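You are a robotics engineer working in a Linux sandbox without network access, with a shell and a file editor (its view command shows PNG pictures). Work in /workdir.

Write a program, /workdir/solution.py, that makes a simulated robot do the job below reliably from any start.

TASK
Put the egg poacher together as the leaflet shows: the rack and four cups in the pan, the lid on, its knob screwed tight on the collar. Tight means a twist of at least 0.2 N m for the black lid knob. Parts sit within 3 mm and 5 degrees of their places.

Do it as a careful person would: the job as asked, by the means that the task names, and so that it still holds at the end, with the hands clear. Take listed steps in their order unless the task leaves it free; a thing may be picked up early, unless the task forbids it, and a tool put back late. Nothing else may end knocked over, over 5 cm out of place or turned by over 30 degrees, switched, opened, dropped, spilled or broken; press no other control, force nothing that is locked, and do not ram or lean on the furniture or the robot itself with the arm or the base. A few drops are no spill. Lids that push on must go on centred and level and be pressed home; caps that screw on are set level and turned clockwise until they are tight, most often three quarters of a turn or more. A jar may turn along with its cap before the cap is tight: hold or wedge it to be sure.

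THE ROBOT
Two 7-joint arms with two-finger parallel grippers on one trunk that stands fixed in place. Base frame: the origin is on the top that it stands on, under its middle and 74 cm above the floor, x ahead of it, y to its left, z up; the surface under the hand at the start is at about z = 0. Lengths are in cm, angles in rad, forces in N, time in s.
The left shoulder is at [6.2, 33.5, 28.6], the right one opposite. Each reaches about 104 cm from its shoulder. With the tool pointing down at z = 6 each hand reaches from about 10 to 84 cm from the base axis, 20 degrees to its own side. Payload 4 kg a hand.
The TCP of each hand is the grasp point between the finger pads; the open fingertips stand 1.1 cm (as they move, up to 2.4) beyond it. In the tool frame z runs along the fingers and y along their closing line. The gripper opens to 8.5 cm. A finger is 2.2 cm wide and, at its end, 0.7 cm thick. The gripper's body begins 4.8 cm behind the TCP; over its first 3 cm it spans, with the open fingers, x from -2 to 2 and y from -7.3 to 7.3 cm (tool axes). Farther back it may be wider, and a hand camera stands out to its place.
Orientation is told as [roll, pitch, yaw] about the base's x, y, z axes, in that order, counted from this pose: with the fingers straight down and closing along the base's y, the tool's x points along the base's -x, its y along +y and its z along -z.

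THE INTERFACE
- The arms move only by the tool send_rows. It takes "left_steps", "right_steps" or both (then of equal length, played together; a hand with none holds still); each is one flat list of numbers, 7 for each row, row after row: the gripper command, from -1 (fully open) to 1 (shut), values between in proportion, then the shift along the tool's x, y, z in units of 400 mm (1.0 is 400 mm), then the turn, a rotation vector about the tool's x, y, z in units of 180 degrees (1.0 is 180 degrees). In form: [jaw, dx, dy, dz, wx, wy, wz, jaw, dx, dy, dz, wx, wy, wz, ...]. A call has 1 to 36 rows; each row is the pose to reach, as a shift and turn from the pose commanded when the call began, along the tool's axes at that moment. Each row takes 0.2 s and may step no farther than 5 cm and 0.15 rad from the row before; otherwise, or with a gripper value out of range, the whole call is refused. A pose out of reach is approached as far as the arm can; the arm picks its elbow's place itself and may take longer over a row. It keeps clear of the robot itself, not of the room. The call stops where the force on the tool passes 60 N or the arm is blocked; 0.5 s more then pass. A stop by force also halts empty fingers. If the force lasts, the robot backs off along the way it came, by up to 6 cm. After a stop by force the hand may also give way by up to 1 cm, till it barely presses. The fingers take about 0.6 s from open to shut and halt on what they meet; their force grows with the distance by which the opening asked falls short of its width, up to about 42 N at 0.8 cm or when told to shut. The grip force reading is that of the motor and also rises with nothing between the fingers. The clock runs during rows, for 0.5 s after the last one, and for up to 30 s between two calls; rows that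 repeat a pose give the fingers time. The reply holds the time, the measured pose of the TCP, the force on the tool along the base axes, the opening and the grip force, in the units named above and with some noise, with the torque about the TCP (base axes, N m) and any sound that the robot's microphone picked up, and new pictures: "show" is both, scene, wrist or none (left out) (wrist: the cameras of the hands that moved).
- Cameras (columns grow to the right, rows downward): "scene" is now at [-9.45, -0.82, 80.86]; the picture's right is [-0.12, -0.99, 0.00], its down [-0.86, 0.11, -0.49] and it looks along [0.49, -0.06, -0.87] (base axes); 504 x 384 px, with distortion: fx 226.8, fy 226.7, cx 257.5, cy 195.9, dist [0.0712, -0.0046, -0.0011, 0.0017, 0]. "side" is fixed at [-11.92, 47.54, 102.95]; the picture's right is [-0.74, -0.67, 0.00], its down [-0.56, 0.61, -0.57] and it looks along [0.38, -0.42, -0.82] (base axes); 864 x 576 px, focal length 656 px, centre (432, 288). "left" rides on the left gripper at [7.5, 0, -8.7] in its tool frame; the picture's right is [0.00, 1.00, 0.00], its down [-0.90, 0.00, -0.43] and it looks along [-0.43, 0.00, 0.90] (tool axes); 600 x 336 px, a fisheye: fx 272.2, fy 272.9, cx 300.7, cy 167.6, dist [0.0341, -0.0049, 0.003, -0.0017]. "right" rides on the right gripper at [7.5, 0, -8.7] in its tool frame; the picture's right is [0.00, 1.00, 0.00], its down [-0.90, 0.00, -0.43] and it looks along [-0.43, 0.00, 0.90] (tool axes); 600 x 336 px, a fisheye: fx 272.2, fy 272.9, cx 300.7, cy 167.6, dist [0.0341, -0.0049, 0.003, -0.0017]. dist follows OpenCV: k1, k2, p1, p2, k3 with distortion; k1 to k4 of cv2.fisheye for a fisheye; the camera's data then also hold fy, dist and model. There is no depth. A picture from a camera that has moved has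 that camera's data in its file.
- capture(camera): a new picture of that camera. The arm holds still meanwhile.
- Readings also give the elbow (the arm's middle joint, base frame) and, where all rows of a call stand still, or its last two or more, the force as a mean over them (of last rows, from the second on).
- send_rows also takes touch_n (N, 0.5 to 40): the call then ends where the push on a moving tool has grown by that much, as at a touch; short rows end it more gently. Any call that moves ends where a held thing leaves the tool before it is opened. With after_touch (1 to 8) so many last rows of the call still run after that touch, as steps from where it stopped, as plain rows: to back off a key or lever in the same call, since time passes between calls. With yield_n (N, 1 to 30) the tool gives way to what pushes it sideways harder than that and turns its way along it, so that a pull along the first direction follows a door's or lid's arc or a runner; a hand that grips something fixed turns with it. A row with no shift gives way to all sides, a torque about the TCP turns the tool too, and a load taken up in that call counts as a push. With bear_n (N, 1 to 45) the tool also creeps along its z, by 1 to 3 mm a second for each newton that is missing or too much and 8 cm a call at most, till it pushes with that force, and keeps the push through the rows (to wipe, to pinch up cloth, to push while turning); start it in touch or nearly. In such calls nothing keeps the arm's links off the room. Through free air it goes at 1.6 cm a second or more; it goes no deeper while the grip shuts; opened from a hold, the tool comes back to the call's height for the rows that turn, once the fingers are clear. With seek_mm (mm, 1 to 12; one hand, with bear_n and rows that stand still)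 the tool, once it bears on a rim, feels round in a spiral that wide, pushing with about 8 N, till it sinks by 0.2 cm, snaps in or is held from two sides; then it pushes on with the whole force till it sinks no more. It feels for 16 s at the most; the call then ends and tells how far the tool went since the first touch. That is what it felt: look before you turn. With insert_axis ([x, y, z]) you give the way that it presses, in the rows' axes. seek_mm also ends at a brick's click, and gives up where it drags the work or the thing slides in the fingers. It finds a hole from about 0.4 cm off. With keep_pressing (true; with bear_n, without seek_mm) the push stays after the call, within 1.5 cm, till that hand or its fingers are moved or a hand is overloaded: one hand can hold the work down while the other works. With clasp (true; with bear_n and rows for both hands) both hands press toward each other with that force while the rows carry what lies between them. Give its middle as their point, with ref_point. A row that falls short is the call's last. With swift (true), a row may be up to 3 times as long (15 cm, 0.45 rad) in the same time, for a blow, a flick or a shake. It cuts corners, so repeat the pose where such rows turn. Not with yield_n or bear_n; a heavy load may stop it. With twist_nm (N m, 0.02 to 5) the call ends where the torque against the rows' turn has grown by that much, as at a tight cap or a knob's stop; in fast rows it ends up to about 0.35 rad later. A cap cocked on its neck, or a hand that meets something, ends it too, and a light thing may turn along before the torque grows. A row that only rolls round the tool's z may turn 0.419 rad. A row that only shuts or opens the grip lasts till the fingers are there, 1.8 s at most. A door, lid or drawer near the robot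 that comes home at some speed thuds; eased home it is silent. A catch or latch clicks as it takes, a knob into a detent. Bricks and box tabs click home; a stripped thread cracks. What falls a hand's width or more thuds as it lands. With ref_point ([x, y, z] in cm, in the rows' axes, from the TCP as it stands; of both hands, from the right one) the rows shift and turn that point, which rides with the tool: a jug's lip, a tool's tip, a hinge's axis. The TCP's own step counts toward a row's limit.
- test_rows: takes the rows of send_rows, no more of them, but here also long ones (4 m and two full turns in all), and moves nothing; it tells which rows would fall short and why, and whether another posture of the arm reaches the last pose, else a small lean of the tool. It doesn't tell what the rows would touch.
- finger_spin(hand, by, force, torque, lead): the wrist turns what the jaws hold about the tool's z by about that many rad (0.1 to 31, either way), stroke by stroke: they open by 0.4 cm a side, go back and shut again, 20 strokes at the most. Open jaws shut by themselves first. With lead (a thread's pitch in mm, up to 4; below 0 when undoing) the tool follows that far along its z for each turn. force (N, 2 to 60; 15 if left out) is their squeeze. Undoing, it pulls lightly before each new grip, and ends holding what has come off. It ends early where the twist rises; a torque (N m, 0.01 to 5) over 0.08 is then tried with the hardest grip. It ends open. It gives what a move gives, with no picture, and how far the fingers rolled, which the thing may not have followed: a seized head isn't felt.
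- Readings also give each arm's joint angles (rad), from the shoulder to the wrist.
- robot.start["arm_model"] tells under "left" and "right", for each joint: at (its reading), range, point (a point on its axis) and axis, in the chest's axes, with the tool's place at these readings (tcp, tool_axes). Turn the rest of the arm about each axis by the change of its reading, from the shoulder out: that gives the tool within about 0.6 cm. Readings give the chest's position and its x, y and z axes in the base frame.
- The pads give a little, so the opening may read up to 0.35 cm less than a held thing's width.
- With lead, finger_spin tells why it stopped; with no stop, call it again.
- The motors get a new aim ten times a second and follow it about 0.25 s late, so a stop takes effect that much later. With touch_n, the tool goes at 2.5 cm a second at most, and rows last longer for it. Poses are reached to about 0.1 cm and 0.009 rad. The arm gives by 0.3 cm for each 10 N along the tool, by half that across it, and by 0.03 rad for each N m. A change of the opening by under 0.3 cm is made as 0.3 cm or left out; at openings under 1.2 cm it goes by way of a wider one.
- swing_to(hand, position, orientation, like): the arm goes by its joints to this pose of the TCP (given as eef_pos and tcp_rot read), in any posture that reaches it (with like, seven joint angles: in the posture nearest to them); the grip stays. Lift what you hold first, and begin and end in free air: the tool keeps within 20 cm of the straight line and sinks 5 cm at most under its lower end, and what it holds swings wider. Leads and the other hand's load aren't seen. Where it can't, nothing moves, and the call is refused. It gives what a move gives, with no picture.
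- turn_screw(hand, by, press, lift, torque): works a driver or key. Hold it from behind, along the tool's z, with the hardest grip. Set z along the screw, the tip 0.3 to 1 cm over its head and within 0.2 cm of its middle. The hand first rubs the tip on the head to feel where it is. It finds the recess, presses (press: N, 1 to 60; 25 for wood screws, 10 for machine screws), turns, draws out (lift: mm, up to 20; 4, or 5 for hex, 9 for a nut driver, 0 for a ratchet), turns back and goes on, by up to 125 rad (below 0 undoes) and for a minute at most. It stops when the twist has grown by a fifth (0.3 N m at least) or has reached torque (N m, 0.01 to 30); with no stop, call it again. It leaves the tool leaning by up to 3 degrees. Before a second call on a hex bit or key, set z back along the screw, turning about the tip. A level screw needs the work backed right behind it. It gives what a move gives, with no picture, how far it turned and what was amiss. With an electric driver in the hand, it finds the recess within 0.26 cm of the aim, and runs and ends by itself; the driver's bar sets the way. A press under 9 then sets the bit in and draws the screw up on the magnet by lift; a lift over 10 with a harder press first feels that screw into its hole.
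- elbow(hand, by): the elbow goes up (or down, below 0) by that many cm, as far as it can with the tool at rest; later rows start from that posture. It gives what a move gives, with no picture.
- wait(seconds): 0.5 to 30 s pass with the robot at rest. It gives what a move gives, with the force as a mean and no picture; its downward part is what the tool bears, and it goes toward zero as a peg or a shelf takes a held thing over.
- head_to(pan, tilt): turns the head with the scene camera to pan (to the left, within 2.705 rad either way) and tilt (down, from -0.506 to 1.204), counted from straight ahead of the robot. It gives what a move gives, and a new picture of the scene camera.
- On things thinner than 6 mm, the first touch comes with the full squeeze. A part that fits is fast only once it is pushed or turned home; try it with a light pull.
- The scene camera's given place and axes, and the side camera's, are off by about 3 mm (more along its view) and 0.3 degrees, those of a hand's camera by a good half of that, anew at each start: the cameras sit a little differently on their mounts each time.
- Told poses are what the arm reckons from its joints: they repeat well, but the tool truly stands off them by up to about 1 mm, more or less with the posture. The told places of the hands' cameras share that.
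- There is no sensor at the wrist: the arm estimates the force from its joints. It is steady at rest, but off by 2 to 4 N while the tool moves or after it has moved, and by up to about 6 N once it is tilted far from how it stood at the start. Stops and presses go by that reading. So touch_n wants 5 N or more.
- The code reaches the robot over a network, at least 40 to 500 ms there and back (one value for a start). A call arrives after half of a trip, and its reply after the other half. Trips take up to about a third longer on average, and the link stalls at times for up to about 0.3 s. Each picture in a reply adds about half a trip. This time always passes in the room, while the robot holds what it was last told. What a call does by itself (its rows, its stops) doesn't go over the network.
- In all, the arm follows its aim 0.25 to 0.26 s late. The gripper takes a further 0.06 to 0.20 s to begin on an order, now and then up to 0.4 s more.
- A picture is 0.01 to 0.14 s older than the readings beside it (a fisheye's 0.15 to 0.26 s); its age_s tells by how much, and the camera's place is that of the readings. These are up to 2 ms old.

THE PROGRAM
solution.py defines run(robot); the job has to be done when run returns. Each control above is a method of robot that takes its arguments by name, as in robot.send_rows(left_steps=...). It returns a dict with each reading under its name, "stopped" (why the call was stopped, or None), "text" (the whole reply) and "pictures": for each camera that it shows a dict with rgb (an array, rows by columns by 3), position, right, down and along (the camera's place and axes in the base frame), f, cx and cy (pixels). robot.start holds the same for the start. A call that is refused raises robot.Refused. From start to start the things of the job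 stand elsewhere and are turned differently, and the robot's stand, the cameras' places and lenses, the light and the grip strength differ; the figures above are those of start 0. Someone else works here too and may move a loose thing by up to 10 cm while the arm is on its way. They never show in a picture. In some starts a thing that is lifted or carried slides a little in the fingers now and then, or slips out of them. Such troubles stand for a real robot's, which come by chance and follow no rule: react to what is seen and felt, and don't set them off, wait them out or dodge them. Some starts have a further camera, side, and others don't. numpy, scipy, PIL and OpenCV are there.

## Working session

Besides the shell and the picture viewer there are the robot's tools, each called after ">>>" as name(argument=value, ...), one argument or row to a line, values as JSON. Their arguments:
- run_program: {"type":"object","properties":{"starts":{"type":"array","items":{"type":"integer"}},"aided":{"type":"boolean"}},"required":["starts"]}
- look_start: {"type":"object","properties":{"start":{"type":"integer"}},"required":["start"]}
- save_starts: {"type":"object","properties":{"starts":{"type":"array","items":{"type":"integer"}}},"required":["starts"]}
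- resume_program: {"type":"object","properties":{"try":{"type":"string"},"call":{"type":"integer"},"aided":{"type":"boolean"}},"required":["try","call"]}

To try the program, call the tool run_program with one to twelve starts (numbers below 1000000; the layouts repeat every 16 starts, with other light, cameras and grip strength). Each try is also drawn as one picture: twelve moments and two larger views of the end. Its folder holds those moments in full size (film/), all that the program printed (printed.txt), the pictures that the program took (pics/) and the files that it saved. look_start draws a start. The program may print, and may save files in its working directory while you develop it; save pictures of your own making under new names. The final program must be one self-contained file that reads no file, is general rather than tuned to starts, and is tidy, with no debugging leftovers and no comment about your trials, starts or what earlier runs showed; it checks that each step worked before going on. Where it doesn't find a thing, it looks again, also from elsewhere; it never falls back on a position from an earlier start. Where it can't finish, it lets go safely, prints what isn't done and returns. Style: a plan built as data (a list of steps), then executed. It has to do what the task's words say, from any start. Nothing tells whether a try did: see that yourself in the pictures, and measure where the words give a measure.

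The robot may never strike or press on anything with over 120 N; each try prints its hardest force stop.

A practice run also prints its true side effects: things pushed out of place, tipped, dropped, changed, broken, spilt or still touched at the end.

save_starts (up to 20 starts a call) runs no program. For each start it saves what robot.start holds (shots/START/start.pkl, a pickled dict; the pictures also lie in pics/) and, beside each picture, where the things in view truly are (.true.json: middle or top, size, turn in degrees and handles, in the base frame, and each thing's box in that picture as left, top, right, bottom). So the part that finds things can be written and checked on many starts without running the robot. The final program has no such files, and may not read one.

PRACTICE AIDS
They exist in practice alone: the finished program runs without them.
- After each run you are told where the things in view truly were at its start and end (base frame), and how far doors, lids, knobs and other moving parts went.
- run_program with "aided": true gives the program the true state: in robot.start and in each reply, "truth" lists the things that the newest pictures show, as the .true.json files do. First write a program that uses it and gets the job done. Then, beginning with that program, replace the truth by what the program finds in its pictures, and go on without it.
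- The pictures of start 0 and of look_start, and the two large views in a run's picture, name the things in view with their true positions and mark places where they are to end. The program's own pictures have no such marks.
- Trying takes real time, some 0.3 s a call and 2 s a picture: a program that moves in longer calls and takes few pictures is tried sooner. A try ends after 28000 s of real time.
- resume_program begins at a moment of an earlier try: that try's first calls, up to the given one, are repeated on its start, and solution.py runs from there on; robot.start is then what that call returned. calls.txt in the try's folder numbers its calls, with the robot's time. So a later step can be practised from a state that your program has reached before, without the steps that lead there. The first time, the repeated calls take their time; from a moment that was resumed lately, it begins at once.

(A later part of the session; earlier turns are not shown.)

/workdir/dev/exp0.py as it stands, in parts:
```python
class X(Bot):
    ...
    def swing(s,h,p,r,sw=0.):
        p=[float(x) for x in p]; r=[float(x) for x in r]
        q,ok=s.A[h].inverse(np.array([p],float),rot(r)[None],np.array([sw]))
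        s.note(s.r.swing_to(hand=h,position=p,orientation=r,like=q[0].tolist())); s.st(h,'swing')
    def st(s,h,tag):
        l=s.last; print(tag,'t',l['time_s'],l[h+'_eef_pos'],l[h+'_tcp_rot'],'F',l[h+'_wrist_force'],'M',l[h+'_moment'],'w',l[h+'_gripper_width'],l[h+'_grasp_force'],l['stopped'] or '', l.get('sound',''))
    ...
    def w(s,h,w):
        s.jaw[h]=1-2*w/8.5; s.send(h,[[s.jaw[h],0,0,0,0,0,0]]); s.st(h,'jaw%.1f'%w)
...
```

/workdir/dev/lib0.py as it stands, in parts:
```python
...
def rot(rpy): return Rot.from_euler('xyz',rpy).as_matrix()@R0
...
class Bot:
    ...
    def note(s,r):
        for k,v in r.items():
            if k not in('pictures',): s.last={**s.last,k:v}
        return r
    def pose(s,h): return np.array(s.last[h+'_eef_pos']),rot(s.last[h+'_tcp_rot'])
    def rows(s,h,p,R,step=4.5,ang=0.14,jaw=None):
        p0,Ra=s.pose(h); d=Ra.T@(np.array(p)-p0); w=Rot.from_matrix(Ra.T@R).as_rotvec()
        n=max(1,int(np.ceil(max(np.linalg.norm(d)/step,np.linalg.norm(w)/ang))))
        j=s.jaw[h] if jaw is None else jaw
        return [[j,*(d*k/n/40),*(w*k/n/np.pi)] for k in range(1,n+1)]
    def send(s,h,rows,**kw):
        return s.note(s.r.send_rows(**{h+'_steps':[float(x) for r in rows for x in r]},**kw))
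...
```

>>> resume_program(
  try="005_start24",
  call=58,
  aided=true,
)

```text
start 24: the program ran to its end; ended at 121 s after 26 calls; force stops 0; side effects: poacher knob is still touched; picture: runs/006_start24/film.png
truly, at the start (base frame, cm): poacher pan middle [35.6, -0.1, 2.8], turned -91.0 degrees; poacher rack middle [48.9, 31.8, 1.4], turned 3.0 degrees; poaching cup middle [13.3, 7.0, 2.3], turned 51.0 degrees; poaching cup middle [22.7, 22.4, 2.3], turned -137.0 degrees; poaching cup middle [27.3, 38.0, 2.3], turned -31.0 degrees; poaching cup middle [14.1, -10.5, 2.3], turned 17.0 degrees; glass poacher lid middle [43.8, -27.5, 3.3], turned -87.0 degrees; steel lid collar middle [21.6, -29.2, 0.5], turned 80.0 degrees; black lid knob middle [45.4, -46.1, 1.4], turned -38.0 degrees; egg poacher leaflet middle [66.4, -1.2, 13.3], turned -90.0 degrees
truly, at the end (base frame, cm): poacher pan middle [35.6, -0.2, 2.8], turned -93.0 degrees; poacher rack middle [35.7, -0.2, 5.8], turned 86.0 degrees; poaching cup middle [13.3, 7.0, 2.3], turned 51.0 degrees; poaching cup middle [22.7, 22.4, 2.3], turned -137.0 degrees; poaching cup middle [27.3, 38.0, 2.3], turned -31.0 degrees; poaching cup middle [39.1, -4.2, 4.4], turned -49.0 degrees; glass poacher lid middle [35.8, 0.0, 8.2], turned -75.0 degrees; steel lid collar middle [35.8, 0.0, 9.8], turned 89.0 degrees; black lid knob middle [35.8, 0.0, 12.0], turned -38.0 degrees; egg poacher leaflet middle [66.4, -1.2, 13.3], turned -90.0 degrees
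model True
   T steel lid collar [35.9, -0.2, 14.2] 79.0 0 [13.8, 14.7] {}
mv t 75.3 [35.69, -0.13, 14.46] [-0.002, 0.0, 2.002] F [-0.6, -0.5, -0.4] M [0.12, -0.24, -0.03] w 4.0 29.5  
   T glass poacher lid [35.6, -0.1, 8.2] -85.0 0 [4.9, 11.4] {}
   T steel lid collar [35.7, -0.2, 12.7] 80.0 0 [12.2, 13.1] {}
mv t 80.9 [35.71, -0.15, 11.58] [-0.002, 0.0, 2.002] F [0.7, -0.4, -0.3] M [0.08, -0.11, -0.11] w 4.0 29.6 stopped in row 24 (left hand): the force on the tool changed by as much as was asked; the commanded pose now lies on the row's line, as far along as the tool got 
   T glass poacher lid [35.7, -0.2, 8.1] -85.0 0 [4.9, 11.4] {}
   T steel lid collar [35.8, -0.2, 9.7] 80.0 0 [9.3, 10.2] {}
jaw5.5 t 82.7 [35.73, -0.04, 11.53] [-0.002, 0.0, 2.002] F [0.2, -0.9, -0.6] M [0.22, -0.13, -0.1] w 5.52 0.0  
   T glass poacher lid [35.7, -0.2, 8.2] -85.0 0 [4.9, 11.4] {}
   T steel lid collar [35.8, -0.2, 9.8] 80.0 0 [9.3, 10.2] {}
jaw0.0 t 94.5 [45.33, -46.06, 3.63] [0.001, 0.003, -2.794] F [1.9, 0.6, 1.5] M [-0.05, 0.33, -0.33] w 3.55 29.5  
   T black lid knob [45.5, -46.1, 14.4] -38.0 1 [12.9, 15.9] {}
mv t 100.1 [35.62, -0.19, 16.03] [0.005, 0.0, -2.803] F [0.3, 2.3, 0.9] M [-0.63, 0.17, -0.06] w 3.55 29.7  
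   T glass poacher lid [35.7, -0.2, 8.2] -85.0 0 [4.9, 11.4] {}
   T black lid knob [35.6, -0.2, 13.8] -39.0 2 [12.3, 15.3] {}
mv t 104.0 [35.68, -0.24, 14.16] [-0.004, -0.002, -2.804] F [1.9, 0.6, 0.4] M [-0.2, 0.36, 0.01] w 3.55 29.9 stopped in row 16 (right hand): the force on the tool changed by as much as was asked; the commanded pose now lies on the row's line, as far along as the tool got 
   T glass poacher lid [35.6, -0.2, 8.2] -85.0 0 [4.9, 11.4] {}
   T black lid knob [35.6, -0.2, 12.0] -39.0 0 [10.6, 13.4] {}
time_s: 121.2
left_eef_pos: [30.09, 32.96, 29.97]
left_tcp_rot: [-0.002, -0.007, 0.993]
left_wrist_force: [0.0, -0.6, -1.2]
left_mean force: [-0.01, -0.61, -1.19]
left_moment: [0.13, -0.05, -0.07]
lef
seek t 121.2 [35.83, -0.05, 14.11] [0.002, -0.007, -2.786] F [-3.5, -2.9, 7.3] M [-0.22, 0.26, 0.0] w 3.55 29.9  
   T glass poacher lid [35.8, 0.0, 8.2] -75.0 0 [4.9, 11.4] {}
   T black lid knob [35.8, 0.0, 12.0] -38.0 0 [10.6, 13.4] {}
```

```bash
cd /workdir; f=$(ls -d runs/* | tail -1); echo $f; head -17 $f/printed.txt | sed 's/; the commanded pose.*//' | cut -c1-230; tail -1 $f/calls.txt
```

```text
runs/006_start24
model True
   T steel lid collar [35.9, -0.2, 14.2] 79.0 0 [13.8, 14.7] {}
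mv t 75.3 [35.69, -0.13, 14.46] [-0.002, 0.0, 2.002] F [-0.6, -0.5, -0.4] M [0.12, -0.24, -0.03] w 4.0 29.5  
   T glass poacher lid [35.6, -0.1, 8.2] -85.0 0 [4.9, 11.4] {}
   T steel lid collar [35.7, -0.2, 12.7] 80.0 0 [12.2, 13.1] {}
mv t 80.9 [35.71, -0.15, 11.58] [-0.002, 0.0, 2.002] F [0.7, -0.4, -0.3] M [0.08, -0.11, -0.11] w 4.0 29.6 stopped in row 24 (left hand): the force on the tool changed by as much as was asked
   T glass poacher lid [35.7, -0.2, 8.1] -85.0 0 [4.9, 11.4] {}
   T steel lid collar [35.8, -0.2, 9.7] 80.0 0 [9.3, 10.2] {}
jaw5.5 t 82.7 [35.73, -0.04, 11.53] [-0.002, 0.0, 2.002] F [0.2, -0.9, -0.6] M [0.22, -0.13, -0.1] w 5.52 0.0  
   T glass poacher lid [35.7, -0.2, 8.2] -85.0 0 [4.9, 11.4] {}
   T steel lid collar [35.8, -0.2, 9.8] 80.0 0 [9.3, 10.2] {}
jaw0.0 t 94.5 [45.33, -46.06, 3.63] [0.001, 0.003, -2.794] F [1.9, 0.6, 1.5] M [-0.05, 0.33, -0.33] w 3.55 29.5  
   T black lid knob [45.5, -46.1, 14.4] -38.0 1 [12.9, 15.9] {}
mv t 100.1 [35.62, -0.19, 16.03] [0.005, 0.0, -2.803] F [0.3, 2.3, 0.9] M [-0.63, 0.17, -0.06] w 3.55 29.7  
   T glass poacher lid [35.7, -0.2, 8.2] -85.0 0 [4.9, 11.4] {}
   T black lid knob [35.6, -0.2, 13.8] -39.0 2 [12.3, 15.3] {}
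mv t 104.0 [35.68, -0.24, 14.16] [-0.004, -0.002, -2.804] F [1.9, 0.6, 0.4] M [-0.2, 0.36, 0.01] w 3.55 29.9 stopped in row 16 (right hand): the force on the tool changed by as much as was asked
84 121.2 s capture
```

```bash
cd /workdir
tail -5 runs/006_start24/calls.txt; cat dev/lib0.py dev/kin0.py dev/exp0.py > solution.py; cat >> solution.py <<'E'
def run(robot):
    b=X(robot); L,R='left','right'
    def see():
        r=robot.capture(camera=R)
        for t in r['truth']:
            if t['name'].split()[-1] in ('pan','lid','knob','collar'): print(' T',t['name'].split()[-1],t['centre'],t['yaw'],t['tilt'],{a:b for a,b in t.items() if a not in ('name','centre','size','yaw','tilt','box','foot_top_z')},end='')
        print()
    def extra(r): print({k:v for k,v in r.items() if not k.startswith(('left_','right_','chest','head','text','truth','pict','hardest','stops ','time'))})
    for k in range(5):
        r=b.note(robot.finger_spin(hand=R,by=3.0 if k<2 else 9,force=15,torque=0.3,lead=0.8)); b.st(R,'spin'); extra(r); see()
        if 'twist' in str(r['text']).lower() and k>=3: pass
    print(r['text'][-500:])
E
```

```text
80 100.2 s capture
81 104.0 s send_rows
82 104.1 s capture
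83 121.2 s send_rows
84 121.2 s capture
```

>>> resume_program(
  try="006_start24",
  call=82,
  aided=true,
)

```text
start 24: the program ran to its end; ended at 278 s after 10 calls; force stops 0; side effects: none; picture: runs/007_start24/film.png
truly, at the start (base frame, cm): poacher pan middle [35.6, -0.1, 2.8], turned -91.0 degrees; poacher rack middle [48.9, 31.8, 1.4], turned 3.0 degrees; poaching cup middle [13.3, 7.0, 2.3], turned 51.0 degrees; poaching cup middle [22.7, 22.4, 2.3], turned -137.0 degrees; poaching cup middle [27.3, 38.0, 2.3], turned -31.0 degrees; poaching cup middle [14.1, -10.5, 2.3], turned 17.0 degrees; glass poacher lid middle [43.8, -27.5, 3.3], turned -87.0 degrees; steel lid collar middle [21.6, -29.2, 0.5], turned 80.0 degrees; black lid knob middle [45.4, -46.1, 1.4], turned -38.0 degrees; egg poacher leaflet middle [66.4, -1.2, 13.3], turned -90.0 degrees
truly, at the end (base frame, cm): poacher pan middle [35.6, -0.1, 2.8], turned -91.0 degrees; poacher rack middle [35.6, -0.1, 5.8], turned 88.0 degrees; poaching cup middle [13.3, 7.0, 2.3], turned 51.0 degrees; poaching cup middle [22.7, 22.4, 2.3], turned -137.0 degrees; poaching cup middle [27.3, 38.0, 2.3], turned -31.0 degrees; poaching cup middle [39.2, -3.9, 4.4], turned -46.0 degrees; glass poacher lid middle [35.5, -0.1, 8.2], turned -156.0 degrees; steel lid collar middle [35.5, -0.1, 9.7], turned 8.0 degrees; black lid knob middle [35.5, -0.1, 11.6], turned -123.0 degrees; egg poacher leaflet middle [66.4, -1.2, 13.3], turned -90.0 degrees
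spin t 113.8 [35.7, -0.05, 14.07] [-0.002, -0.002, 0.484] F [-1.0, 3.8, 0.3] M [-0.71, 0.0, -0.25] w 5.21 0.0  
{'stopped': None, 'fingers rolled': 3.002, 'strokes': 2}
 T pan [35.6, -0.1, 2.8] -91.0 0 {} T lid [35.8, -0.2, 8.2] -89.0 0 {} T collar [35.8, -0.2, 9.8] 75.0 0 {} T knob [35.8, -0.2, 12.0] 150.0 0 {}
spin t 139.2 [35.7, -0.07, 14.06] [-0.005, 0.002, 0.621] F [1.7, 0.5, 1.5] M [-0.17, 0.26, -0.29] w 5.21 0.0  
{'stopped': None, 'fingers rolled': 3.002, 'strokes': 3}
 T pan [35.6, -0.1, 2.8] -91.0 0 {} T lid [35.6, -0.1, 8.2] -92.0 0 {} T collar [35.6, 0.0, 9.8] 72.0 0 {} T knob [35.6, -0.1, 11.9] -22.0 0 {}
spin t 185.5 [35.6, -0.13, 13.89] [0.003, 0.002, 1.049] F [0.3, 1.3, -0.7] M [-0.49, 0.15, -0.07] w 5.21 0.1  
{'stopped': None, 'fingers rolled': 9.006, 'strokes': 4}
 T pan [35.6, -0.1, 2.8] -91.0 0 {} T lid [35.5, -0.1, 8.2] -99.0 0 {} T collar [35.5, -0.1, 9.8] 65.0 0 {} T knob [35.5, -0.1, 11.8] -177.0 0 {}
spin t 231.8 [35.62, -0.04, 13.78] [0.004, -0.002, 1.475] F [1.2, 1.1, 0.3] M [-0.38, 0.2, -0.21] w 5.21 0.1  
{'stopped': None, 'fingers rolled': 9.006, 'strokes': 4}
 T pan [35.6, -0.1, 2.8] -91.0 0 {} T lid [35.6, 0.0, 8.2] -118.0 0 {} T collar [35.6, 0.0, 9.8] 46.0 0 {} T knob [35.6, 0.0, 11.6] 27.0 0 {}
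spin t 277.8 [35.55, -0.15, 13.68] [0.005, -0.011, 1.894] F [0.2, 1.2, -1.3] M [-0.38, 0.11, 0.0] w 5.28 0.0  
{'stopped': None, 'fingers rolled': 9.006, 'strokes': 4}
 T pan [35.6, -0.1, 2.8] -91.0 0 {} T lid [35.5, -0.1, 8.2] -156.0 0 {} T collar [35.5, -0.1, 9.7] 8.0 0 {} T knob [35.5, -0.1, 11.6] -123.0 0 {}
right_eef_pos: [35.55, -0.15, 13.68]
right_tcp_rot: [0.005, -0.011, 1.894]
right_wrist_force: [0.2, 1.2, -1.3]
right_mean force: [0.3, 1.16, -1.57]
right_moment: [-0.38, 0.11, 0.0]
right_gripper_width: 5.28
right_grasp_force: 0.0
right_joint angles: [1.152, 0.534, 0.473, 1.794, -0.319, 0.888, -1.78]
right_elbow: [15.39, -13.49, 64.7]
chest position: [0.0, -0.01, 28.58]
chest axes: [[1.0, 0.0, 0.0], [0.0, 1.0, 0.0], [0.0, 0.0, 1.0]]
head pan, tilt: [-0.178, 1.129]
fingers rolled: 9.006
strokes: 4
```

```bash
cd /workdir; f=$(ls -d runs/* | tail -1); echo $f; head -12 $f/printed.txt | cut -c1-400
```

```text
runs/007_start24
spin t 113.8 [35.7, -0.05, 14.07] [-0.002, -0.002, 0.484] F [-1.0, 3.8, 0.3] M [-0.71, 0.0, -0.25] w 5.21 0.0  
{'stopped': None, 'fingers rolled': 3.002, 'strokes': 2}
 T pan [35.6, -0.1, 2.8] -91.0 0 {} T lid [35.8, -0.2, 8.2] -89.0 0 {} T collar [35.8, -0.2, 9.8] 75.0 0 {} T knob [35.8, -0.2, 12.0] 150.0 0 {}
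spin t 139.2 [35.7, -0.07, 14.06] [-0.005, 0.002, 0.621] F [1.7, 0.5, 1.5] M [-0.17, 0.26, -0.29] w 5.21 0.0  
{'stopped': None, 'fingers rolled': 3.002, 'strokes': 3}
 T pan [35.6, -0.1, 2.8] -91.0 0 {} T lid [35.6, -0.1, 8.2] -92.0 0 {} T collar [35.6, 0.0, 9.8] 72.0 0 {} T knob [35.6, -0.1, 11.9] -22.0 0 {}
spin t 185.5 [35.6, -0.13, 13.89] [0.003, 0.002, 1.049] F [0.3, 1.3, -0.7] M [-0.49, 0.15, -0.07] w 5.21 0.1  
{'stopped': None, 'fingers rolled': 9.006, 'strokes': 4}
 T pan [35.6, -0.1, 2.8] -91.0 0 {} T lid [35.5, -0.1, 8.2] -99.0 0 {} T collar [35.5, -0.1, 9.8] 65.0 0 {} T knob [35.5, -0.1, 11.8] -177.0 0 {}
spin t 231.8 [35.62, -0.04, 13.78] [0.004, -0.002, 1.475] F [1.2, 1.1, 0.3] M [-0.38, 0.2, -0.21] w 5.21 0.1  
{'stopped': None, 'fingers rolled': 9.006, 'strokes': 4}
 T pan [35.6, -0.1, 2.8] -91.0 0 {} T lid [35.6, 0.0, 8.2] -118.0 0 {} T collar [35.6, 0.0, 9.8] 46.0 0 {} T knob [35.6, 0.0, 11.6] 27.0 0 {}
```

```bash
cd /workdir
cat dev/lib0.py dev/kin0.py dev/exp0.py > solution.py; cat >> solution.py <<'E'
def run(robot):
    b=X(robot); L,R='left','right'
    def see():
        r=robot.capture(camera=R); T={t['name'].split()[-1]:t for t in r['truth']}
        print('   ',[(n,T[n]['centre'],T[n]['yaw']) for n in ('pan','lid','knob') if n in T],'rel',(T['lid']['yaw']-T['knob']['yaw'])%360)
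    def st(tag):
        l=b.last; print(tag,'t',l['time_s'],l['right_eef_pos'],l['right_tcp_rot'],'F',l['right_wrist_force'],'Mz',l['right_moment'][2],'q3,7',l['right_joint angles'][2::4],(l['stopped'] or '')[:70],l.get('sound',''))
    def roll(a,step,jaw,**kw):
        n=int(np.ceil(abs(a)/step)); return b.send(R,[[jaw,0,0,0,0,0,a*k/n/np.pi] for k in range(1,n+1)],**kw)
    op=1-2*4.6/8.5
    for k in range(6):
        a=b.last['right_joint angles'][6]+2.8
        roll(a,.41,1,twist_nm=.3); st('turn %.1f'%a); see()
        b.send(R,[[op,0,0,0,0,0,0]])
        roll(-(2.8-b.last['right_joint angles'][6]),.41,op)
        b.send(R,[[1,0,0,0,0,0,0]])
    for k in range(10):
        roll(0.4,.08,1,bear_n=20,keep_pressing=True,twist_nm=.8); st('press')
        if k%2: see()
    b.send(R,[[op,0,0,0,0,0,0]]); st('open'); see()
E
```

```text
(no output)
```

>>> resume_program(
  try="006_start24",
  call=82,
  aided=true,
)

```text
start 24: the program ran to its end; ended at 187 s after 47 calls; force stops 0; side effects: none; picture: runs/008_start24/film.png
truly, at the start (base frame, cm): poacher pan middle [35.6, -0.1, 2.8], turned -91.0 degrees; poacher rack middle [48.9, 31.8, 1.4], turned 3.0 degrees; poaching cup middle [13.3, 7.0, 2.3], turned 51.0 degrees; poaching cup middle [22.7, 22.4, 2.3], turned -137.0 degrees; poaching cup middle [27.3, 38.0, 2.3], turned -31.0 degrees; poaching cup middle [14.1, -10.5, 2.3], turned 17.0 degrees; glass poacher lid middle [43.8, -27.5, 3.3], turned -87.0 degrees; steel lid collar middle [21.6, -29.2, 0.5], turned 80.0 degrees; black lid knob middle [45.4, -46.1, 1.4], turned -38.0 degrees; egg poacher leaflet middle [66.4, -1.2, 13.3], turned -90.0 degrees
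truly, at the end (base frame, cm): poacher pan middle [35.6, 0.0, 2.8], turned -91.0 degrees; poacher rack middle [35.6, 0.0, 5.8], turned 88.0 degrees; poaching cup middle [13.3, 7.0, 2.3], turned 51.0 degrees; poaching cup middle [22.7, 22.4, 2.3], turned -137.0 degrees; poaching cup middle [27.3, 38.0, 2.3], turned -31.0 degrees; poaching cup middle [39.2, -3.9, 4.4], turned -47.0 degrees; glass poacher lid middle [35.6, 0.1, 8.2], turned -149.0 degrees; steel lid collar middle [35.6, 0.0, 9.8], turned 15.0 degrees; black lid knob middle [35.6, 0.1, 11.6], turned -61.0 degrees; egg poacher leaflet middle [66.4, -1.2, 13.3], turned -90.0 degrees
, -0.1, 2.8], -91.0), ('lid', [35.5, 0.1, 8.2], -113.0), ('knob', [35.5, 0.1, 11.8], -114.0)] rel 1.0
turn 3.8 t 150.0 [35.6, -0.14, 14.16] [-0.005, -0.002, 2.033] F [0.8, 0.8, 1.2] Mz 0.02 q3,7 [1.506, -1.009]  
    [('pan', [35.6, -0.1, 2.8], -91.0), ('lid', [35.6, -0.2, 8.2], -139.0), ('knob', [35.6, -0.2, 11.7], 27.0)] rel 194.0
turn 3.8 t 161.1 [35.65, -0.17, 14.14] [-0.003, -0.002, 2.035] F [-0.6, 1.6, 1.7] Mz -0.08 q3,7 [1.506, -1.005]  
    [('pan', [35.6, -0.1, 2.8], -91.0), ('lid', [35.6, 0.0, 8.2], -149.0), ('knob', [35.6, 0.0, 11.7], 169.0)] rel 42.0
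press t 169.9 [35.58, 0.0, 14.2] [0.005, -0.001, -0.841] F [-0.8, -1.4, 17.9] Mz -0.25 q3,7 [-1.241, 0.66]  
press t 171.5 [35.6, 0.01, 14.19] [0.005, 0.002, -1.245] F [0.1, -2.2, 19.3] Mz 0.03 q3,7 [-1.143, 0.323]  
    [('pan', [35.6, -0.1, 2.8], -91.0), ('lid', [35.6, -0.1, 8.2], -149.0), ('knob', [35.6, -0.1, 11.7], 123.0)] rel 88.0
press t 173.2 [35.63, 0.02, 14.18] [0.005, 0.0, -1.644] F [-0.9, -3.3, 19.3] Mz 0.1 q3,7 [-1.038, -0.007]  
press t 174.8 [35.66, 0.0, 14.15] [0.003, 0.005, -2.044] F [-1.1, -3.0, 19.5] Mz -0.28 q3,7 [-0.929, -0.332]  
    [('pan', [35.6, -0.1, 2.8], -91.0), ('lid', [35.6, -0.1, 8.2], -149.0), ('knob', [35.6, -0.1, 11.6], 77.0)] rel 134.0
press t 176.5 [35.68, -0.01, 14.14] [0.004, 0.007, -2.445] F [-0.2, -3.0, 21.5] Mz -0.19 q3,7 [-0.813, -0.656]  
press t 178.1 [35.7, -0.03, 14.14] [0.002, 0.007, -2.84] F [0.6, -1.5, 19.3] Mz 0.11 q3,7 [-0.696, -0.974]  
    [('pan', [35.6, -0.1, 2.8], -91.0), ('lid', [35.6, -0.1, 8.2], -149.0), ('knob', [35.6, -0.1, 11.6], 31.0)] rel 180.0
press t 179.8 [35.7, -0.05, 14.13] [0.0, 0.007, 3.042] F [-0.4, -2.4, 17.9] Mz 0.04 q3,7 [-0.576, -1.295]  
press t 181.4 [35.69, -0.01, 14.14] [-0.003, 0.003, 2.639] F [2.3, -3.1, 19.6] Mz -0.05 q3,7 [-0.457, -1.618]  
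    [('pan', [35.6, 0.0, 2.8], -91.0), ('lid', [35.6, 0.0, 8.2], -149.0), ('knob', [35.6, 0.0, 11.6], -15.0)] rel 226.0
press t 183.1 [35.68, -0.03, 14.12] [-0.007, 0.0, 2.244] F [-0.4, -4.1, 20.4] Mz -0.11 q3,7 [-0.339, -1.939]  
press t 184.7 [35.66, -0.01, 14.11] [-0.007, 0.0, 1.839] F [0.2, -2.6, 17.9] Mz -0.08 q3,7 [-0.216, -2.272]  
    [('pan', [35.6, 0.0, 2.8], -91.0), ('lid', [35.6, 0.0, 8.2], -149.0), ('knob', [35.6, 0.0, 11.6], -61.0)] rel 272.0
open t 186.5 [35.57, -0.09, 13.1] [0.0, -0.004, 1.84] F [0.1, -0.3, -0.2] Mz -0.1 q3,7 [-0.216, -2.267]  
    [('pan', [35.6, 0.0, 2.8], -91.0), ('lid', [35.6, 0.1, 8.2], -149.0), ('knob', [35.6, 0.1, 11.6], -61.0)] rel 272.0
```

```bash
cd /workdir; f=$(ls -d runs/* | tail -1); echo $f; head -17 $f/printed.txt | cut -c1-250
```

```text
runs/008_start24
turn 2.4 t 106.7 [35.59, -0.14, 14.15] [0.0, 0.0, 1.063] F [1.4, 0.8, -1.1] Mz -0.15 q3,7 [1.436, -2.023]  
    [('pan', [35.6, -0.1, 2.8], -91.0), ('lid', [35.6, -0.1, 8.2], -100.0), ('knob', [35.6, -0.1, 12.0], -177.0)] rel 77.0
turn 3.8 t 118.6 [35.66, -0.2, 14.07] [-0.005, -0.002, 2.042] F [-0.4, 0.6, 1.2] Mz -0.05 q3,7 [1.506, -0.997]  
    [('pan', [35.6, -0.1, 2.8], -91.0), ('lid', [35.6, -0.1, 8.2], -103.0), ('knob', [35.6, -0.1, 11.9], -37.0)] rel 294.0
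turn 3.8 t 128.9 [35.65, -0.21, 14.08] [0.0, -0.003, 2.028] F [0.0, 2.1, -1.5] Mz 0.01 q3,7 [1.504, -1.012]  
    [('pan', [35.6, -0.1, 2.8], -91.0), ('lid', [35.6, -0.1, 8.2], -113.0), ('knob', [35.6, -0.1, 11.8], 104.0)] rel 143.0
turn 3.8 t 140.1 [35.59, -0.07, 14.14] [-0.005, 0.0, 2.03] F [0.7, -3.4, -1.6] Mz -0.06 q3,7 [1.511, -1.012]  
    [('pan', [35.6, -0.1, 2.8], -91.0), ('lid', [35.5, 0.1, 8.2], -113.0), ('knob', [35.5, 0.1, 11.8], -114.0)] rel 1.0
turn 3.8 t 150.0 [35.6, -0.14, 14.16] [-0.005, -0.002, 2.033] F [0.8, 0.8, 1.2] Mz 0.02 q3,7 [1.506, -1.009]  
    [('pan', [35.6, -0.1, 2.8], -91.0), ('lid', [35.6, -0.2, 8.2], -139.0), ('knob', [35.6, -0.2, 11.7], 27.0)] rel 194.0
turn 3.8 t 161.1 [35.65, -0.17, 14.14] [-0.003, -0.002, 2.035] F [-0.6, 1.6, 1.7] Mz -0.08 q3,7 [1.506, -1.005]  
    [('pan', [35.6, -0.1, 2.8], -91.0), ('lid', [35.6, 0.0, 8.2], -149.0), ('knob', [35.6, 0.0, 11.7], 169.0)] rel 42.0
press t 169.9 [35.58, 0.0, 14.2] [0.005, -0.001, -0.841] F [-0.8, -1.4, 17.9] Mz -0.25 q3,7 [-1.241, 0.66]  
press t 171.5 [35.6, 0.01, 14.19] [0.005, 0.002, -1.245] F [0.1, -2.2, 19.3] Mz 0.03 q3,7 [-1.143, 0.323]  
    [('pan', [35.6, -0.1, 2.8], -91.0), ('lid', [35.6, -0.1, 8.2], -149.0), ('knob', [35.6, -0.1, 11.7], 123.0)] rel 88.0
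press t 173.2 [35.63, 0.02, 14.18] [0.005, 0.0, -1.644] F [-0.9, -3.3, 19.3] Mz 0.1 q3,7 [-1.038, -0.007]  
press t 174.8 [35.66, 0.0, 14.15] [0.003, 0.005, -2.044] F [-1.1, -3.0, 19.5] Mz -0.28 q3,7 [-0.929, -0.332]  
```

```bash
cd /workdir
cat dev/lib0.py dev/kin0.py dev/exp0.py > solution.py; cat >> solution.py <<'E'
def run(robot):
    b=X(robot); L,R='left','right'
    def see():
        r=robot.capture(camera=R); T={t['name'].split()[-1]:t for t in r['truth']}
        print('   ',T['pan']['yaw'],T['lid']['yaw'],T['knob']['centre'],'rel',(T['lid']['yaw']-T['knob']['yaw'])%360)
    def st(tag):
        l=b.last; print(tag,'t',l['time_s'],'z',l['right_eef_pos'][2],'yaw',l['right_tcp_rot'][2],'Fz',l['right_wrist_force'][2],'Mz',l['right_moment'][2],l['right_joint angles'][2::4],(l['stopped'] or '')[:60],l.get('sound',''))
    def roll(a,step,jaw,dz=0,**kw):
        n=int(np.ceil(abs(a)/step)); return b.send(R,[[jaw,0,0,dz/40,0,0,a*k/n/np.pi] for k in range(1,n+1)],**kw)
    op=1-2*4.6/8.5
    a=1.8
    for k in range(11):
        r=roll(a,.41 if k<7 else .12,1,twist_nm=.3,bear_n=15); st('turn'); 
        if k>=5: see()
        if r['stopped']: break
        b.send(R,[[op,0,0,0,0,0,0]]); 
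        if k==0: st('open')
        a=3.6; roll(-a,.41,op,dz=b.pose(R)[0][2]-14.1)
        b.send(R,[[1,0,0,0,0,0,0]])
    for k in range(12):
        roll(0.1,.04,1,bear_n=25,keep_pressing=True); st('press')
        if k%2: see()
    b.send(R,[[1,0,0,-.6/40,0,0,0]]); st('up');b.send(R,[[op,0,0,0,0,0,0]]); st('open'); see()
E
```

```text
(no output)
```

>>> resume_program(
  try="006_start24",
  call=82,
  aided=true,
)

```text
start 24: the program ran to its end; ended at 139 s after 26 calls; force stops 0; side effects: none; picture: runs/009_start24/film.png
truly, at the start (base frame, cm): poacher pan middle [35.6, -0.1, 2.8], turned -91.0 degrees; poacher rack middle [48.9, 31.8, 1.4], turned 3.0 degrees; poaching cup middle [13.3, 7.0, 2.3], turned 51.0 degrees; poaching cup middle [22.7, 22.4, 2.3], turned -137.0 degrees; poaching cup middle [27.3, 38.0, 2.3], turned -31.0 degrees; poaching cup middle [14.1, -10.5, 2.3], turned 17.0 degrees; glass poacher lid middle [43.8, -27.5, 3.3], turned -87.0 degrees; steel lid collar middle [21.6, -29.2, 0.5], turned 80.0 degrees; black lid knob middle [45.4, -46.1, 1.4], turned -38.0 degrees; egg poacher leaflet middle [66.4, -1.2, 13.3], turned -90.0 degrees
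truly, at the end (base frame, cm): poacher pan middle [35.7, -0.1, 2.8], turned -91.0 degrees; poacher rack middle [35.7, -0.1, 5.8], turned 89.0 degrees; poaching cup middle [13.3, 7.0, 2.3], turned 51.0 degrees; poaching cup middle [22.7, 22.4, 2.3], turned -137.0 degrees; poaching cup middle [27.3, 38.0, 2.3], turned -31.0 degrees; poaching cup middle [39.3, -3.9, 4.4], turned -46.0 degrees; glass poacher lid middle [35.7, 0.0, 8.2], turned -85.0 degrees; steel lid collar middle [35.7, 0.0, 9.8], turned 79.0 degrees; black lid knob middle [35.7, 0.0, 11.9], turned 24.0 degrees; egg poacher leaflet middle [66.4, -1.2, 13.3], turned -90.0 degrees
turn t 107.5 z 14.11 yaw 1.683 Fz 15.2 Mz -0.09 [0.653, -1.901]  
open t 109.6 z 14.1 yaw 1.683 Fz -0.4 Mz -0.11 [0.653, -1.904]  
turn t 121.5 z 13.29 yaw 3.076 Fz -0.3 Mz -0.15 [-0.67, -1.337] stopped in row 6 (right hand): the torque grew by the amount 
press t 122.7 z 13.27 yaw 2.977 Fz 21.8 Mz -0.07 [-0.639, -1.417]  
press t 123.8 z 13.26 yaw 2.88 Fz 23.0 Mz -0.06 [-0.609, -1.494]  
    -91.0 -85.0 [35.7, 0.0, 11.9] rel 194.0
press t 125.2 z 13.22 yaw 2.782 Fz 24.1 Mz -0.03 [-0.576, -1.576]  
press t 126.3 z 13.2 yaw 2.682 Fz 24.5 Mz -0.18 [-0.548, -1.651]  
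    -91.0 -85.0 [35.8, 0.0, 11.9] rel 205.0
press t 127.7 z 13.19 yaw 2.574 Fz 25.1 Mz -0.03 [-0.513, -1.74]  
press t 128.8 z 13.17 yaw 2.479 Fz 24.3 Mz 0.07 [-0.487, -1.812]  
    -91.0 -85.0 [35.8, 0.0, 11.9] rel 217.0
press t 130.1 z 13.16 yaw 2.381 Fz 22.9 Mz -0.12 [-0.456, -1.895]  
press t 131.3 z 13.15 yaw 2.277 Fz 23.9 Mz 0.06 [-0.424, -1.974]  
    -91.0 -85.0 [35.8, 0.0, 11.9] rel 228.0
press t 132.6 z 13.14 yaw 2.18 Fz 24.0 Mz -0.03 [-0.394, -2.054]  
press t 133.8 z 13.13 yaw 2.077 Fz 25.5 Mz -0.24 [-0.363, -2.136]  
    -91.0 -85.0 [35.8, 0.0, 11.9] rel 240.0
press t 135.2 z 13.13 yaw 1.976 Fz 23.0 Mz -0.15 [-0.332, -2.217]  
press t 136.4 z 13.12 yaw 1.881 Fz 26.5 Mz 0.08 [-0.304, -2.29]  
    -91.0 -85.0 [35.8, 0.0, 11.9] rel 251.0
up t 137.3 z 13.12 yaw 1.881 Fz 14.5 Mz 0.07 [-0.302, -2.29]  
open t 138.7 z 13.12 yaw 1.883 Fz 1.0 Mz -0.02 [-0.3, -2.288]  
    -91.0 -85.0 [35.7, 0.0, 11.9] rel 251.0
```

```bash
cd /workdir; f=$(ls -d runs/* | tail -1); echo $f; head -20 $f/printed.txt | cut -c1-200
```

```text
runs/009_start24
turn t 107.5 z 14.11 yaw 1.683 Fz 15.2 Mz -0.09 [0.653, -1.901]  
open t 109.6 z 14.1 yaw 1.683 Fz -0.4 Mz -0.11 [0.653, -1.904]  
turn t 121.5 z 13.29 yaw 3.076 Fz -0.3 Mz -0.15 [-0.67, -1.337] stopped in row 6 (right hand): the torque grew by the amount 
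press t 122.7 z 13.27 yaw 2.977 Fz 21.8 Mz -0.07 [-0.639, -1.417]  
press t 123.8 z 13.26 yaw 2.88 Fz 23.0 Mz -0.06 [-0.609, -1.494]  
    -91.0 -85.0 [35.7, 0.0, 11.9] rel 194.0
press t 125.2 z 13.22 yaw 2.782 Fz 24.1 Mz -0.03 [-0.576, -1.576]  
press t 126.3 z 13.2 yaw 2.682 Fz 24.5 Mz -0.18 [-0.548, -1.651]  
    -91.0 -85.0 [35.8, 0.0, 11.9] rel 205.0
press t 127.7 z 13.19 yaw 2.574 Fz 25.1 Mz -0.03 [-0.513, -1.74]  
press t 128.8 z 13.17 yaw 2.479 Fz 24.3 Mz 0.07 [-0.487, -1.812]  
    -91.0 -85.0 [35.8, 0.0, 11.9] rel 217.0
press t 130.1 z 13.16 yaw 2.381 Fz 22.9 Mz -0.12 [-0.456, -1.895]  
press t 131.3 z 13.15 yaw 2.277 Fz 23.9 Mz 0.06 [-0.424, -1.974]  
    -91.0 -85.0 [35.8, 0.0, 11.9] rel 228.0
press t 132.6 z 13.14 yaw 2.18 Fz 24.0 Mz -0.03 [-0.394, -2.054]  
press t 133.8 z 13.13 yaw 2.077 Fz 25.5 Mz -0.24 [-0.363, -2.136]  
    -91.0 -85.0 [35.8, 0.0, 11.9] rel 240.0
press t 135.2 z 13.13 yaw 1.976 Fz 23.0 Mz -0.15 [-0.332, -2.217]  
press t 136.4 z 13.12 yaw 1.881 Fz 26.5 Mz 0.08 [-0.304, -2.29]  
```

```bash
cd /workdir; sed -n 83,88p runs/009_start24/calls.txt | tr '\n' ';'
cat dev/lib0.py dev/kin0.py dev/exp0.py > solution.py; cat >> solution.py <<'E'
def run(robot):
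    b=X(robot); L,R='left','right'
    def see():
        r=robot.capture(camera=R); T={t['name'].split()[-1]:t for t in r['truth']}
        print('   ',T['pan']['centre'],T['pan']['yaw'],T['lid']['yaw'],T['lid']['tilt'],T['knob']['centre'],'rel',(T['lid']['yaw']-T['knob']['yaw'])%360)
    def st(tag):
        l=b.last; print(tag,'t',l['time_s'],'z',l['right_eef_pos'][2],'yaw',l['right_tcp_rot'][2],'Fz',l['right_wrist_force'][2],l['left_wrist_force'],'Mz',l['right_moment'][2],l['right_joint angles'][2::4],(l['stopped'] or '')[:60],l.get('sound',''))
    def roll(a,step,jaw,dz=0,**kw):
        n=int(np.ceil(abs(a)/step)); return b.send(R,[[jaw,0,0,dz/40,0,0,a*k/n/np.pi] for k in range(1,n+1)],**kw)
    op=1-2*4.6/8.5
    b.w(L,1.5)
    ori=[0,-np.pi/4,-np.pi/2]; Q=rot(ori); tip=np.array([35.6,7.9,0])
    b.swing(L,tip+[0,0,16]-2.4*Q[:,2],ori)
    b.send(L,b.rows(L,tip+[0,0,11]-2.4*Q[:,2],Q,2))
    b.send(L,b.rows(L,tip+[0,0,6]-2.4*Q[:,2],Q,.25),touch_n=6); b.st(L,'touch')
    b.send(L,b.rows(L,b.pose(L)[0]-[0,0,.4],Q,.1)); b.st(L,'press'); see()
    a=1.8
    for k in range(8):
        r=roll(a,.41,1); st('turn')
        b.send(R,[[op,0,0,0,0,0,0]]); 
        a=3.6; roll(-a,.41,op)
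        b.send(R,[[1,0,0,0,0,0,0]])
    see()
    r=b.note(robot.finger_spin(hand=R,by=9,force=15,torque=0.35,lead=0.8)); st('spin'); print(r['text'][-200:]); see()
    b.send(R,[[1,0,0,0,0,0,0]]); st('grip')
    for k in range(10):
        roll(0.05,.025,1); st('step')
        if k%3==0: see()
    b.send(R,[[op,0,0,0,0,0,0]]); st('open'); see()
E
```

```text
83 107.5 s send_rows;84 109.6 s send_rows;85 113.0 s send_rows;86 114.3 s send_rows;87 121.5 s send_rows;88 122.7 s send_rows;
```

>>> resume_program(
  try="006_start24",
  call=82,
  aided=true,
)

```text
start 24: the program ran to its end; ended at 239 s after 58 calls; force stops 0; side effects: poacher lid is still touched; picture: runs/010_start24/film.png
truly, at the start (base frame, cm): poacher pan middle [35.6, -0.1, 2.8], turned -91.0 degrees; poacher rack middle [48.9, 31.8, 1.4], turned 3.0 degrees; poaching cup middle [13.3, 7.0, 2.3], turned 51.0 degrees; poaching cup middle [22.7, 22.4, 2.3], turned -137.0 degrees; poaching cup middle [27.3, 38.0, 2.3], turned -31.0 degrees; poaching cup middle [14.1, -10.5, 2.3], turned 17.0 degrees; glass poacher lid middle [43.8, -27.5, 3.3], turned -87.0 degrees; steel lid collar middle [21.6, -29.2, 0.5], turned 80.0 degrees; black lid knob middle [45.4, -46.1, 1.4], turned -38.0 degrees; egg poacher leaflet middle [66.4, -1.2, 13.3], turned -90.0 degrees
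truly, at the end (base frame, cm): poacher pan middle [31.7, 0.8, 2.8], turned -116.0 degrees; poacher rack middle [31.8, 0.8, 5.8], turned 63.0 degrees; poaching cup middle [13.3, 7.0, 2.3], turned 51.0 degrees; poaching cup middle [22.7, 22.4, 2.3], turned -137.0 degrees; poaching cup middle [27.3, 38.0, 2.3], turned -31.0 degrees; poaching cup middle [33.4, -4.2, 4.4], turned -72.0 degrees; glass poacher lid middle [31.6, 1.0, 8.1], turned 173.0 degrees; steel lid collar middle [31.5, 1.0, 9.7], turned -23.0 degrees; black lid knob middle [31.6, 1.0, 11.6], turned -176.0 degrees; egg poacher leaflet middle [66.4, -1.2, 13.3], turned -90.0 degrees
3] w 1.51 0.1  
    [35.6, -0.1, 2.8] -91.0 -85.0 0 [35.6, -0.2, 12.0] rel 313.0
turn t 120.9 z 14.13 yaw 1.674 Fz -2.4 [-1.4, -1.2, 10.1] Mz -0.05 [1.241, -1.534]  
turn t 130.8 z 14.11 yaw 1.668 Fz 0.0 [-2.3, 1.5, 10.9] Mz -0.05 [1.246, -1.529]  
turn t 140.8 z 14.13 yaw 1.674 Fz -0.8 [-1.9, 1.9, 10.3] Mz 0.03 [1.25, -1.527]  
turn t 150.4 z 14.12 yaw 1.676 Fz 0.6 [-1.6, 1.5, 8.8] Mz -0.03 [1.246, -1.522]  
turn t 159.9 z 14.15 yaw 1.674 Fz 0.9 [-0.9, 0.9, 7.7] Mz -0.05 [1.251, -1.522]  
turn t 169.4 z 14.15 yaw 1.672 Fz 1.1 [-0.6, 1.4, 7.2] Mz -0.05 [1.253, -1.52]  
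turn t 179.1 z 14.15 yaw 1.67 Fz -1.2 [-1.4, 1.8, 8.1] Mz -0.08 [1.255, -1.524]  
turn t 190.0 z 14.34 yaw 1.677 Fz 5.8 [-1.9, 4.0, 9.5] Mz 0.06 [1.255, -1.522]  
    [35.2, -0.1, 2.8] -94.0 -111.0 0 [35.4, -0.2, 11.6] rel 344.0
spin t 226.5 z 14.48 yaw 2.667 Fz 0.7 [-2.2, -0.8, 7.5] Mz 0.0 [-0.59, -1.689] the grip shut on nothing 
 position: [0.0, -0.01, 28.58]
chest axes: [[1.0, 0.0, 0.0001], [0.0, 1.0, 0.0], [-0.0001, 0.0, 1.0]]
head pan, tilt: [-0.178, 1.129]
fingers rolled: 3.665
strokes: 2
stopped: the grip shut on nothing
    [31.7, 0.8, 2.8] -116.0 173.0 0 [31.6, 1.0, 11.6] rel 349.0
grip t 227.4 z 14.48 yaw 2.667 Fz 0.7 [-2.3, -0.8, 7.5] Mz 0.01 [-0.59, -1.689]  
step t 228.3 z 14.46 yaw 2.618 Fz -0.1 [-2.3, -0.7, 7.5] Mz -0.11 [-0.574, -1.73]  
    [31.7, 0.8, 2.8] -116.0 173.0 0 [31.6, 1.0, 11.6] rel 349.0
step t 229.5 z 14.46 yaw 2.571 Fz 0.1 [-2.3, -0.7, 7.5] Mz 0.16 [-0.56, -1.768]  
step t 230.5 z 14.49 yaw 2.52 Fz -0.2 [-2.3, -0.8, 7.5] Mz -0.12 [-0.55, -1.799]  
step t 231.4 z 14.47 yaw 2.471 Fz -1.1 [-2.4, -0.7, 7.5] Mz -0.2 [-0.534, -1.841]  
    [31.7, 0.8, 2.8] -116.0 173.0 0 [31.6, 1.0, 11.6] rel 349.0
step t 232.6 z 14.48 yaw 2.421 Fz -2.2 [-2.4, -0.8, 7.5] Mz -0.14 [-0.518, -1.881]  
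step t 233.5 z 14.48 yaw 2.372 Fz -0.9 [-2.3, -0.8, 7.5] Mz -0.23 [-0.504, -1.92]  
step t 234.5 z 14.48 yaw 2.32 Fz 0.2 [-2.3, -0.8, 7.6] Mz -0.14 [-0.489, -1.965]  
    [31.7, 0.8, 2.8] -116.0 173.0 0 [31.6, 1.0, 11.6] rel 349.0
step t 235.6 z 14.46 yaw 2.269 Fz -0.4 [-2.3, -0.8, 7.4] Mz -0.32 [-0.473, -2.005]  
step t 236.6 z 14.47 yaw 2.222 Fz 1.3 [-2.4, -0.9, 7.5] Mz -0.17 [-0.459, -2.044]  
step t 237.6 z 14.45 yaw 2.168 Fz 0.1 [-2.4, -0.8, 7.5] Mz -0.22 [-0.443, -2.091]  
    [31.7, 0.8, 2.8] -116.0 173.0 0 [31.6, 1.0, 11.6] rel 349.0
open t 238.9 z 14.48 yaw 2.168 Fz -0.1 [-2.3, -0.8, 7.5] Mz -0.31 [-0.443, -2.089]  
    [31.7, 0.8, 2.8] -116.0 173.0 0 [31.6, 1.0, 11.6] rel 349.0
```

```bash
cd /workdir; f=$(ls -d runs/* | tail -1); echo $f; head -19 $f/printed.txt | cut -c1-170
```

```text
runs/010_start24
jaw1.5 t 105.3 [30.08, 32.95, 30.01] [0.0, -0.007, 0.993] F [0.0, -0.6, -1.2] M [0.17, -0.06, -0.06] w 1.51 0.0  
swing t 113.5 [35.62, 9.6, 17.73] [0.003, -0.789, -1.574] F [-1.5, -3.4, -0.4] M [0.21, -0.41, -0.06] w 1.51 0.1  
touch t 117.2 [35.6, 9.62, 10.79] [0.0, -0.782, -1.567] F [-1.9, -2.6, -0.5] M [0.28, -0.4, 0.05] w 1.51 0.1 stopped in row 10 (left hand): the force on the tool changed 
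press t 118.8 [35.62, 9.62, 10.77] [0.002, -0.791, -1.579] F [-1.8, -1.1, 10.2] M [0.08, -0.14, -0.03] w 1.51 0.1  
    [35.6, -0.1, 2.8] -91.0 -85.0 0 [35.6, -0.2, 12.0] rel 313.0
turn t 120.9 z 14.13 yaw 1.674 Fz -2.4 [-1.4, -1.2, 10.1] Mz -0.05 [1.241, -1.534]  
turn t 130.8 z 14.11 yaw 1.668 Fz 0.0 [-2.3, 1.5, 10.9] Mz -0.05 [1.246, -1.529]  
turn t 140.8 z 14.13 yaw 1.674 Fz -0.8 [-1.9, 1.9, 10.3] Mz 0.03 [1.25, -1.527]  
turn t 150.4 z 14.12 yaw 1.676 Fz 0.6 [-1.6, 1.5, 8.8] Mz -0.03 [1.246, -1.522]  
turn t 159.9 z 14.15 yaw 1.674 Fz 0.9 [-0.9, 0.9, 7.7] Mz -0.05 [1.251, -1.522]  
turn t 169.4 z 14.15 yaw 1.672 Fz 1.1 [-0.6, 1.4, 7.2] Mz -0.05 [1.253, -1.52]  
turn t 179.1 z 14.15 yaw 1.67 Fz -1.2 [-1.4, 1.8, 8.1] Mz -0.08 [1.255, -1.524]  
turn t 190.0 z 14.34 yaw 1.677 Fz 5.8 [-1.9, 4.0, 9.5] Mz 0.06 [1.255, -1.522]  
    [35.2, -0.1, 2.8] -94.0 -111.0 0 [35.4, -0.2, 11.6] rel 344.0
spin t 226.5 z 14.48 yaw 2.667 Fz 0.7 [-2.2, -0.8, 7.5] Mz 0.0 [-0.59, -1.689] the grip shut on nothing 
 position: [0.0, -0.01, 28.58]
chest axes: [[1.0, 0.0, 0.0001], [0.0, 1.0, 0.0], [-0.0001, 0.0, 1.0]]
head pan, tilt: [-0.178, 1.129]
fingers rolled: 3.665
```

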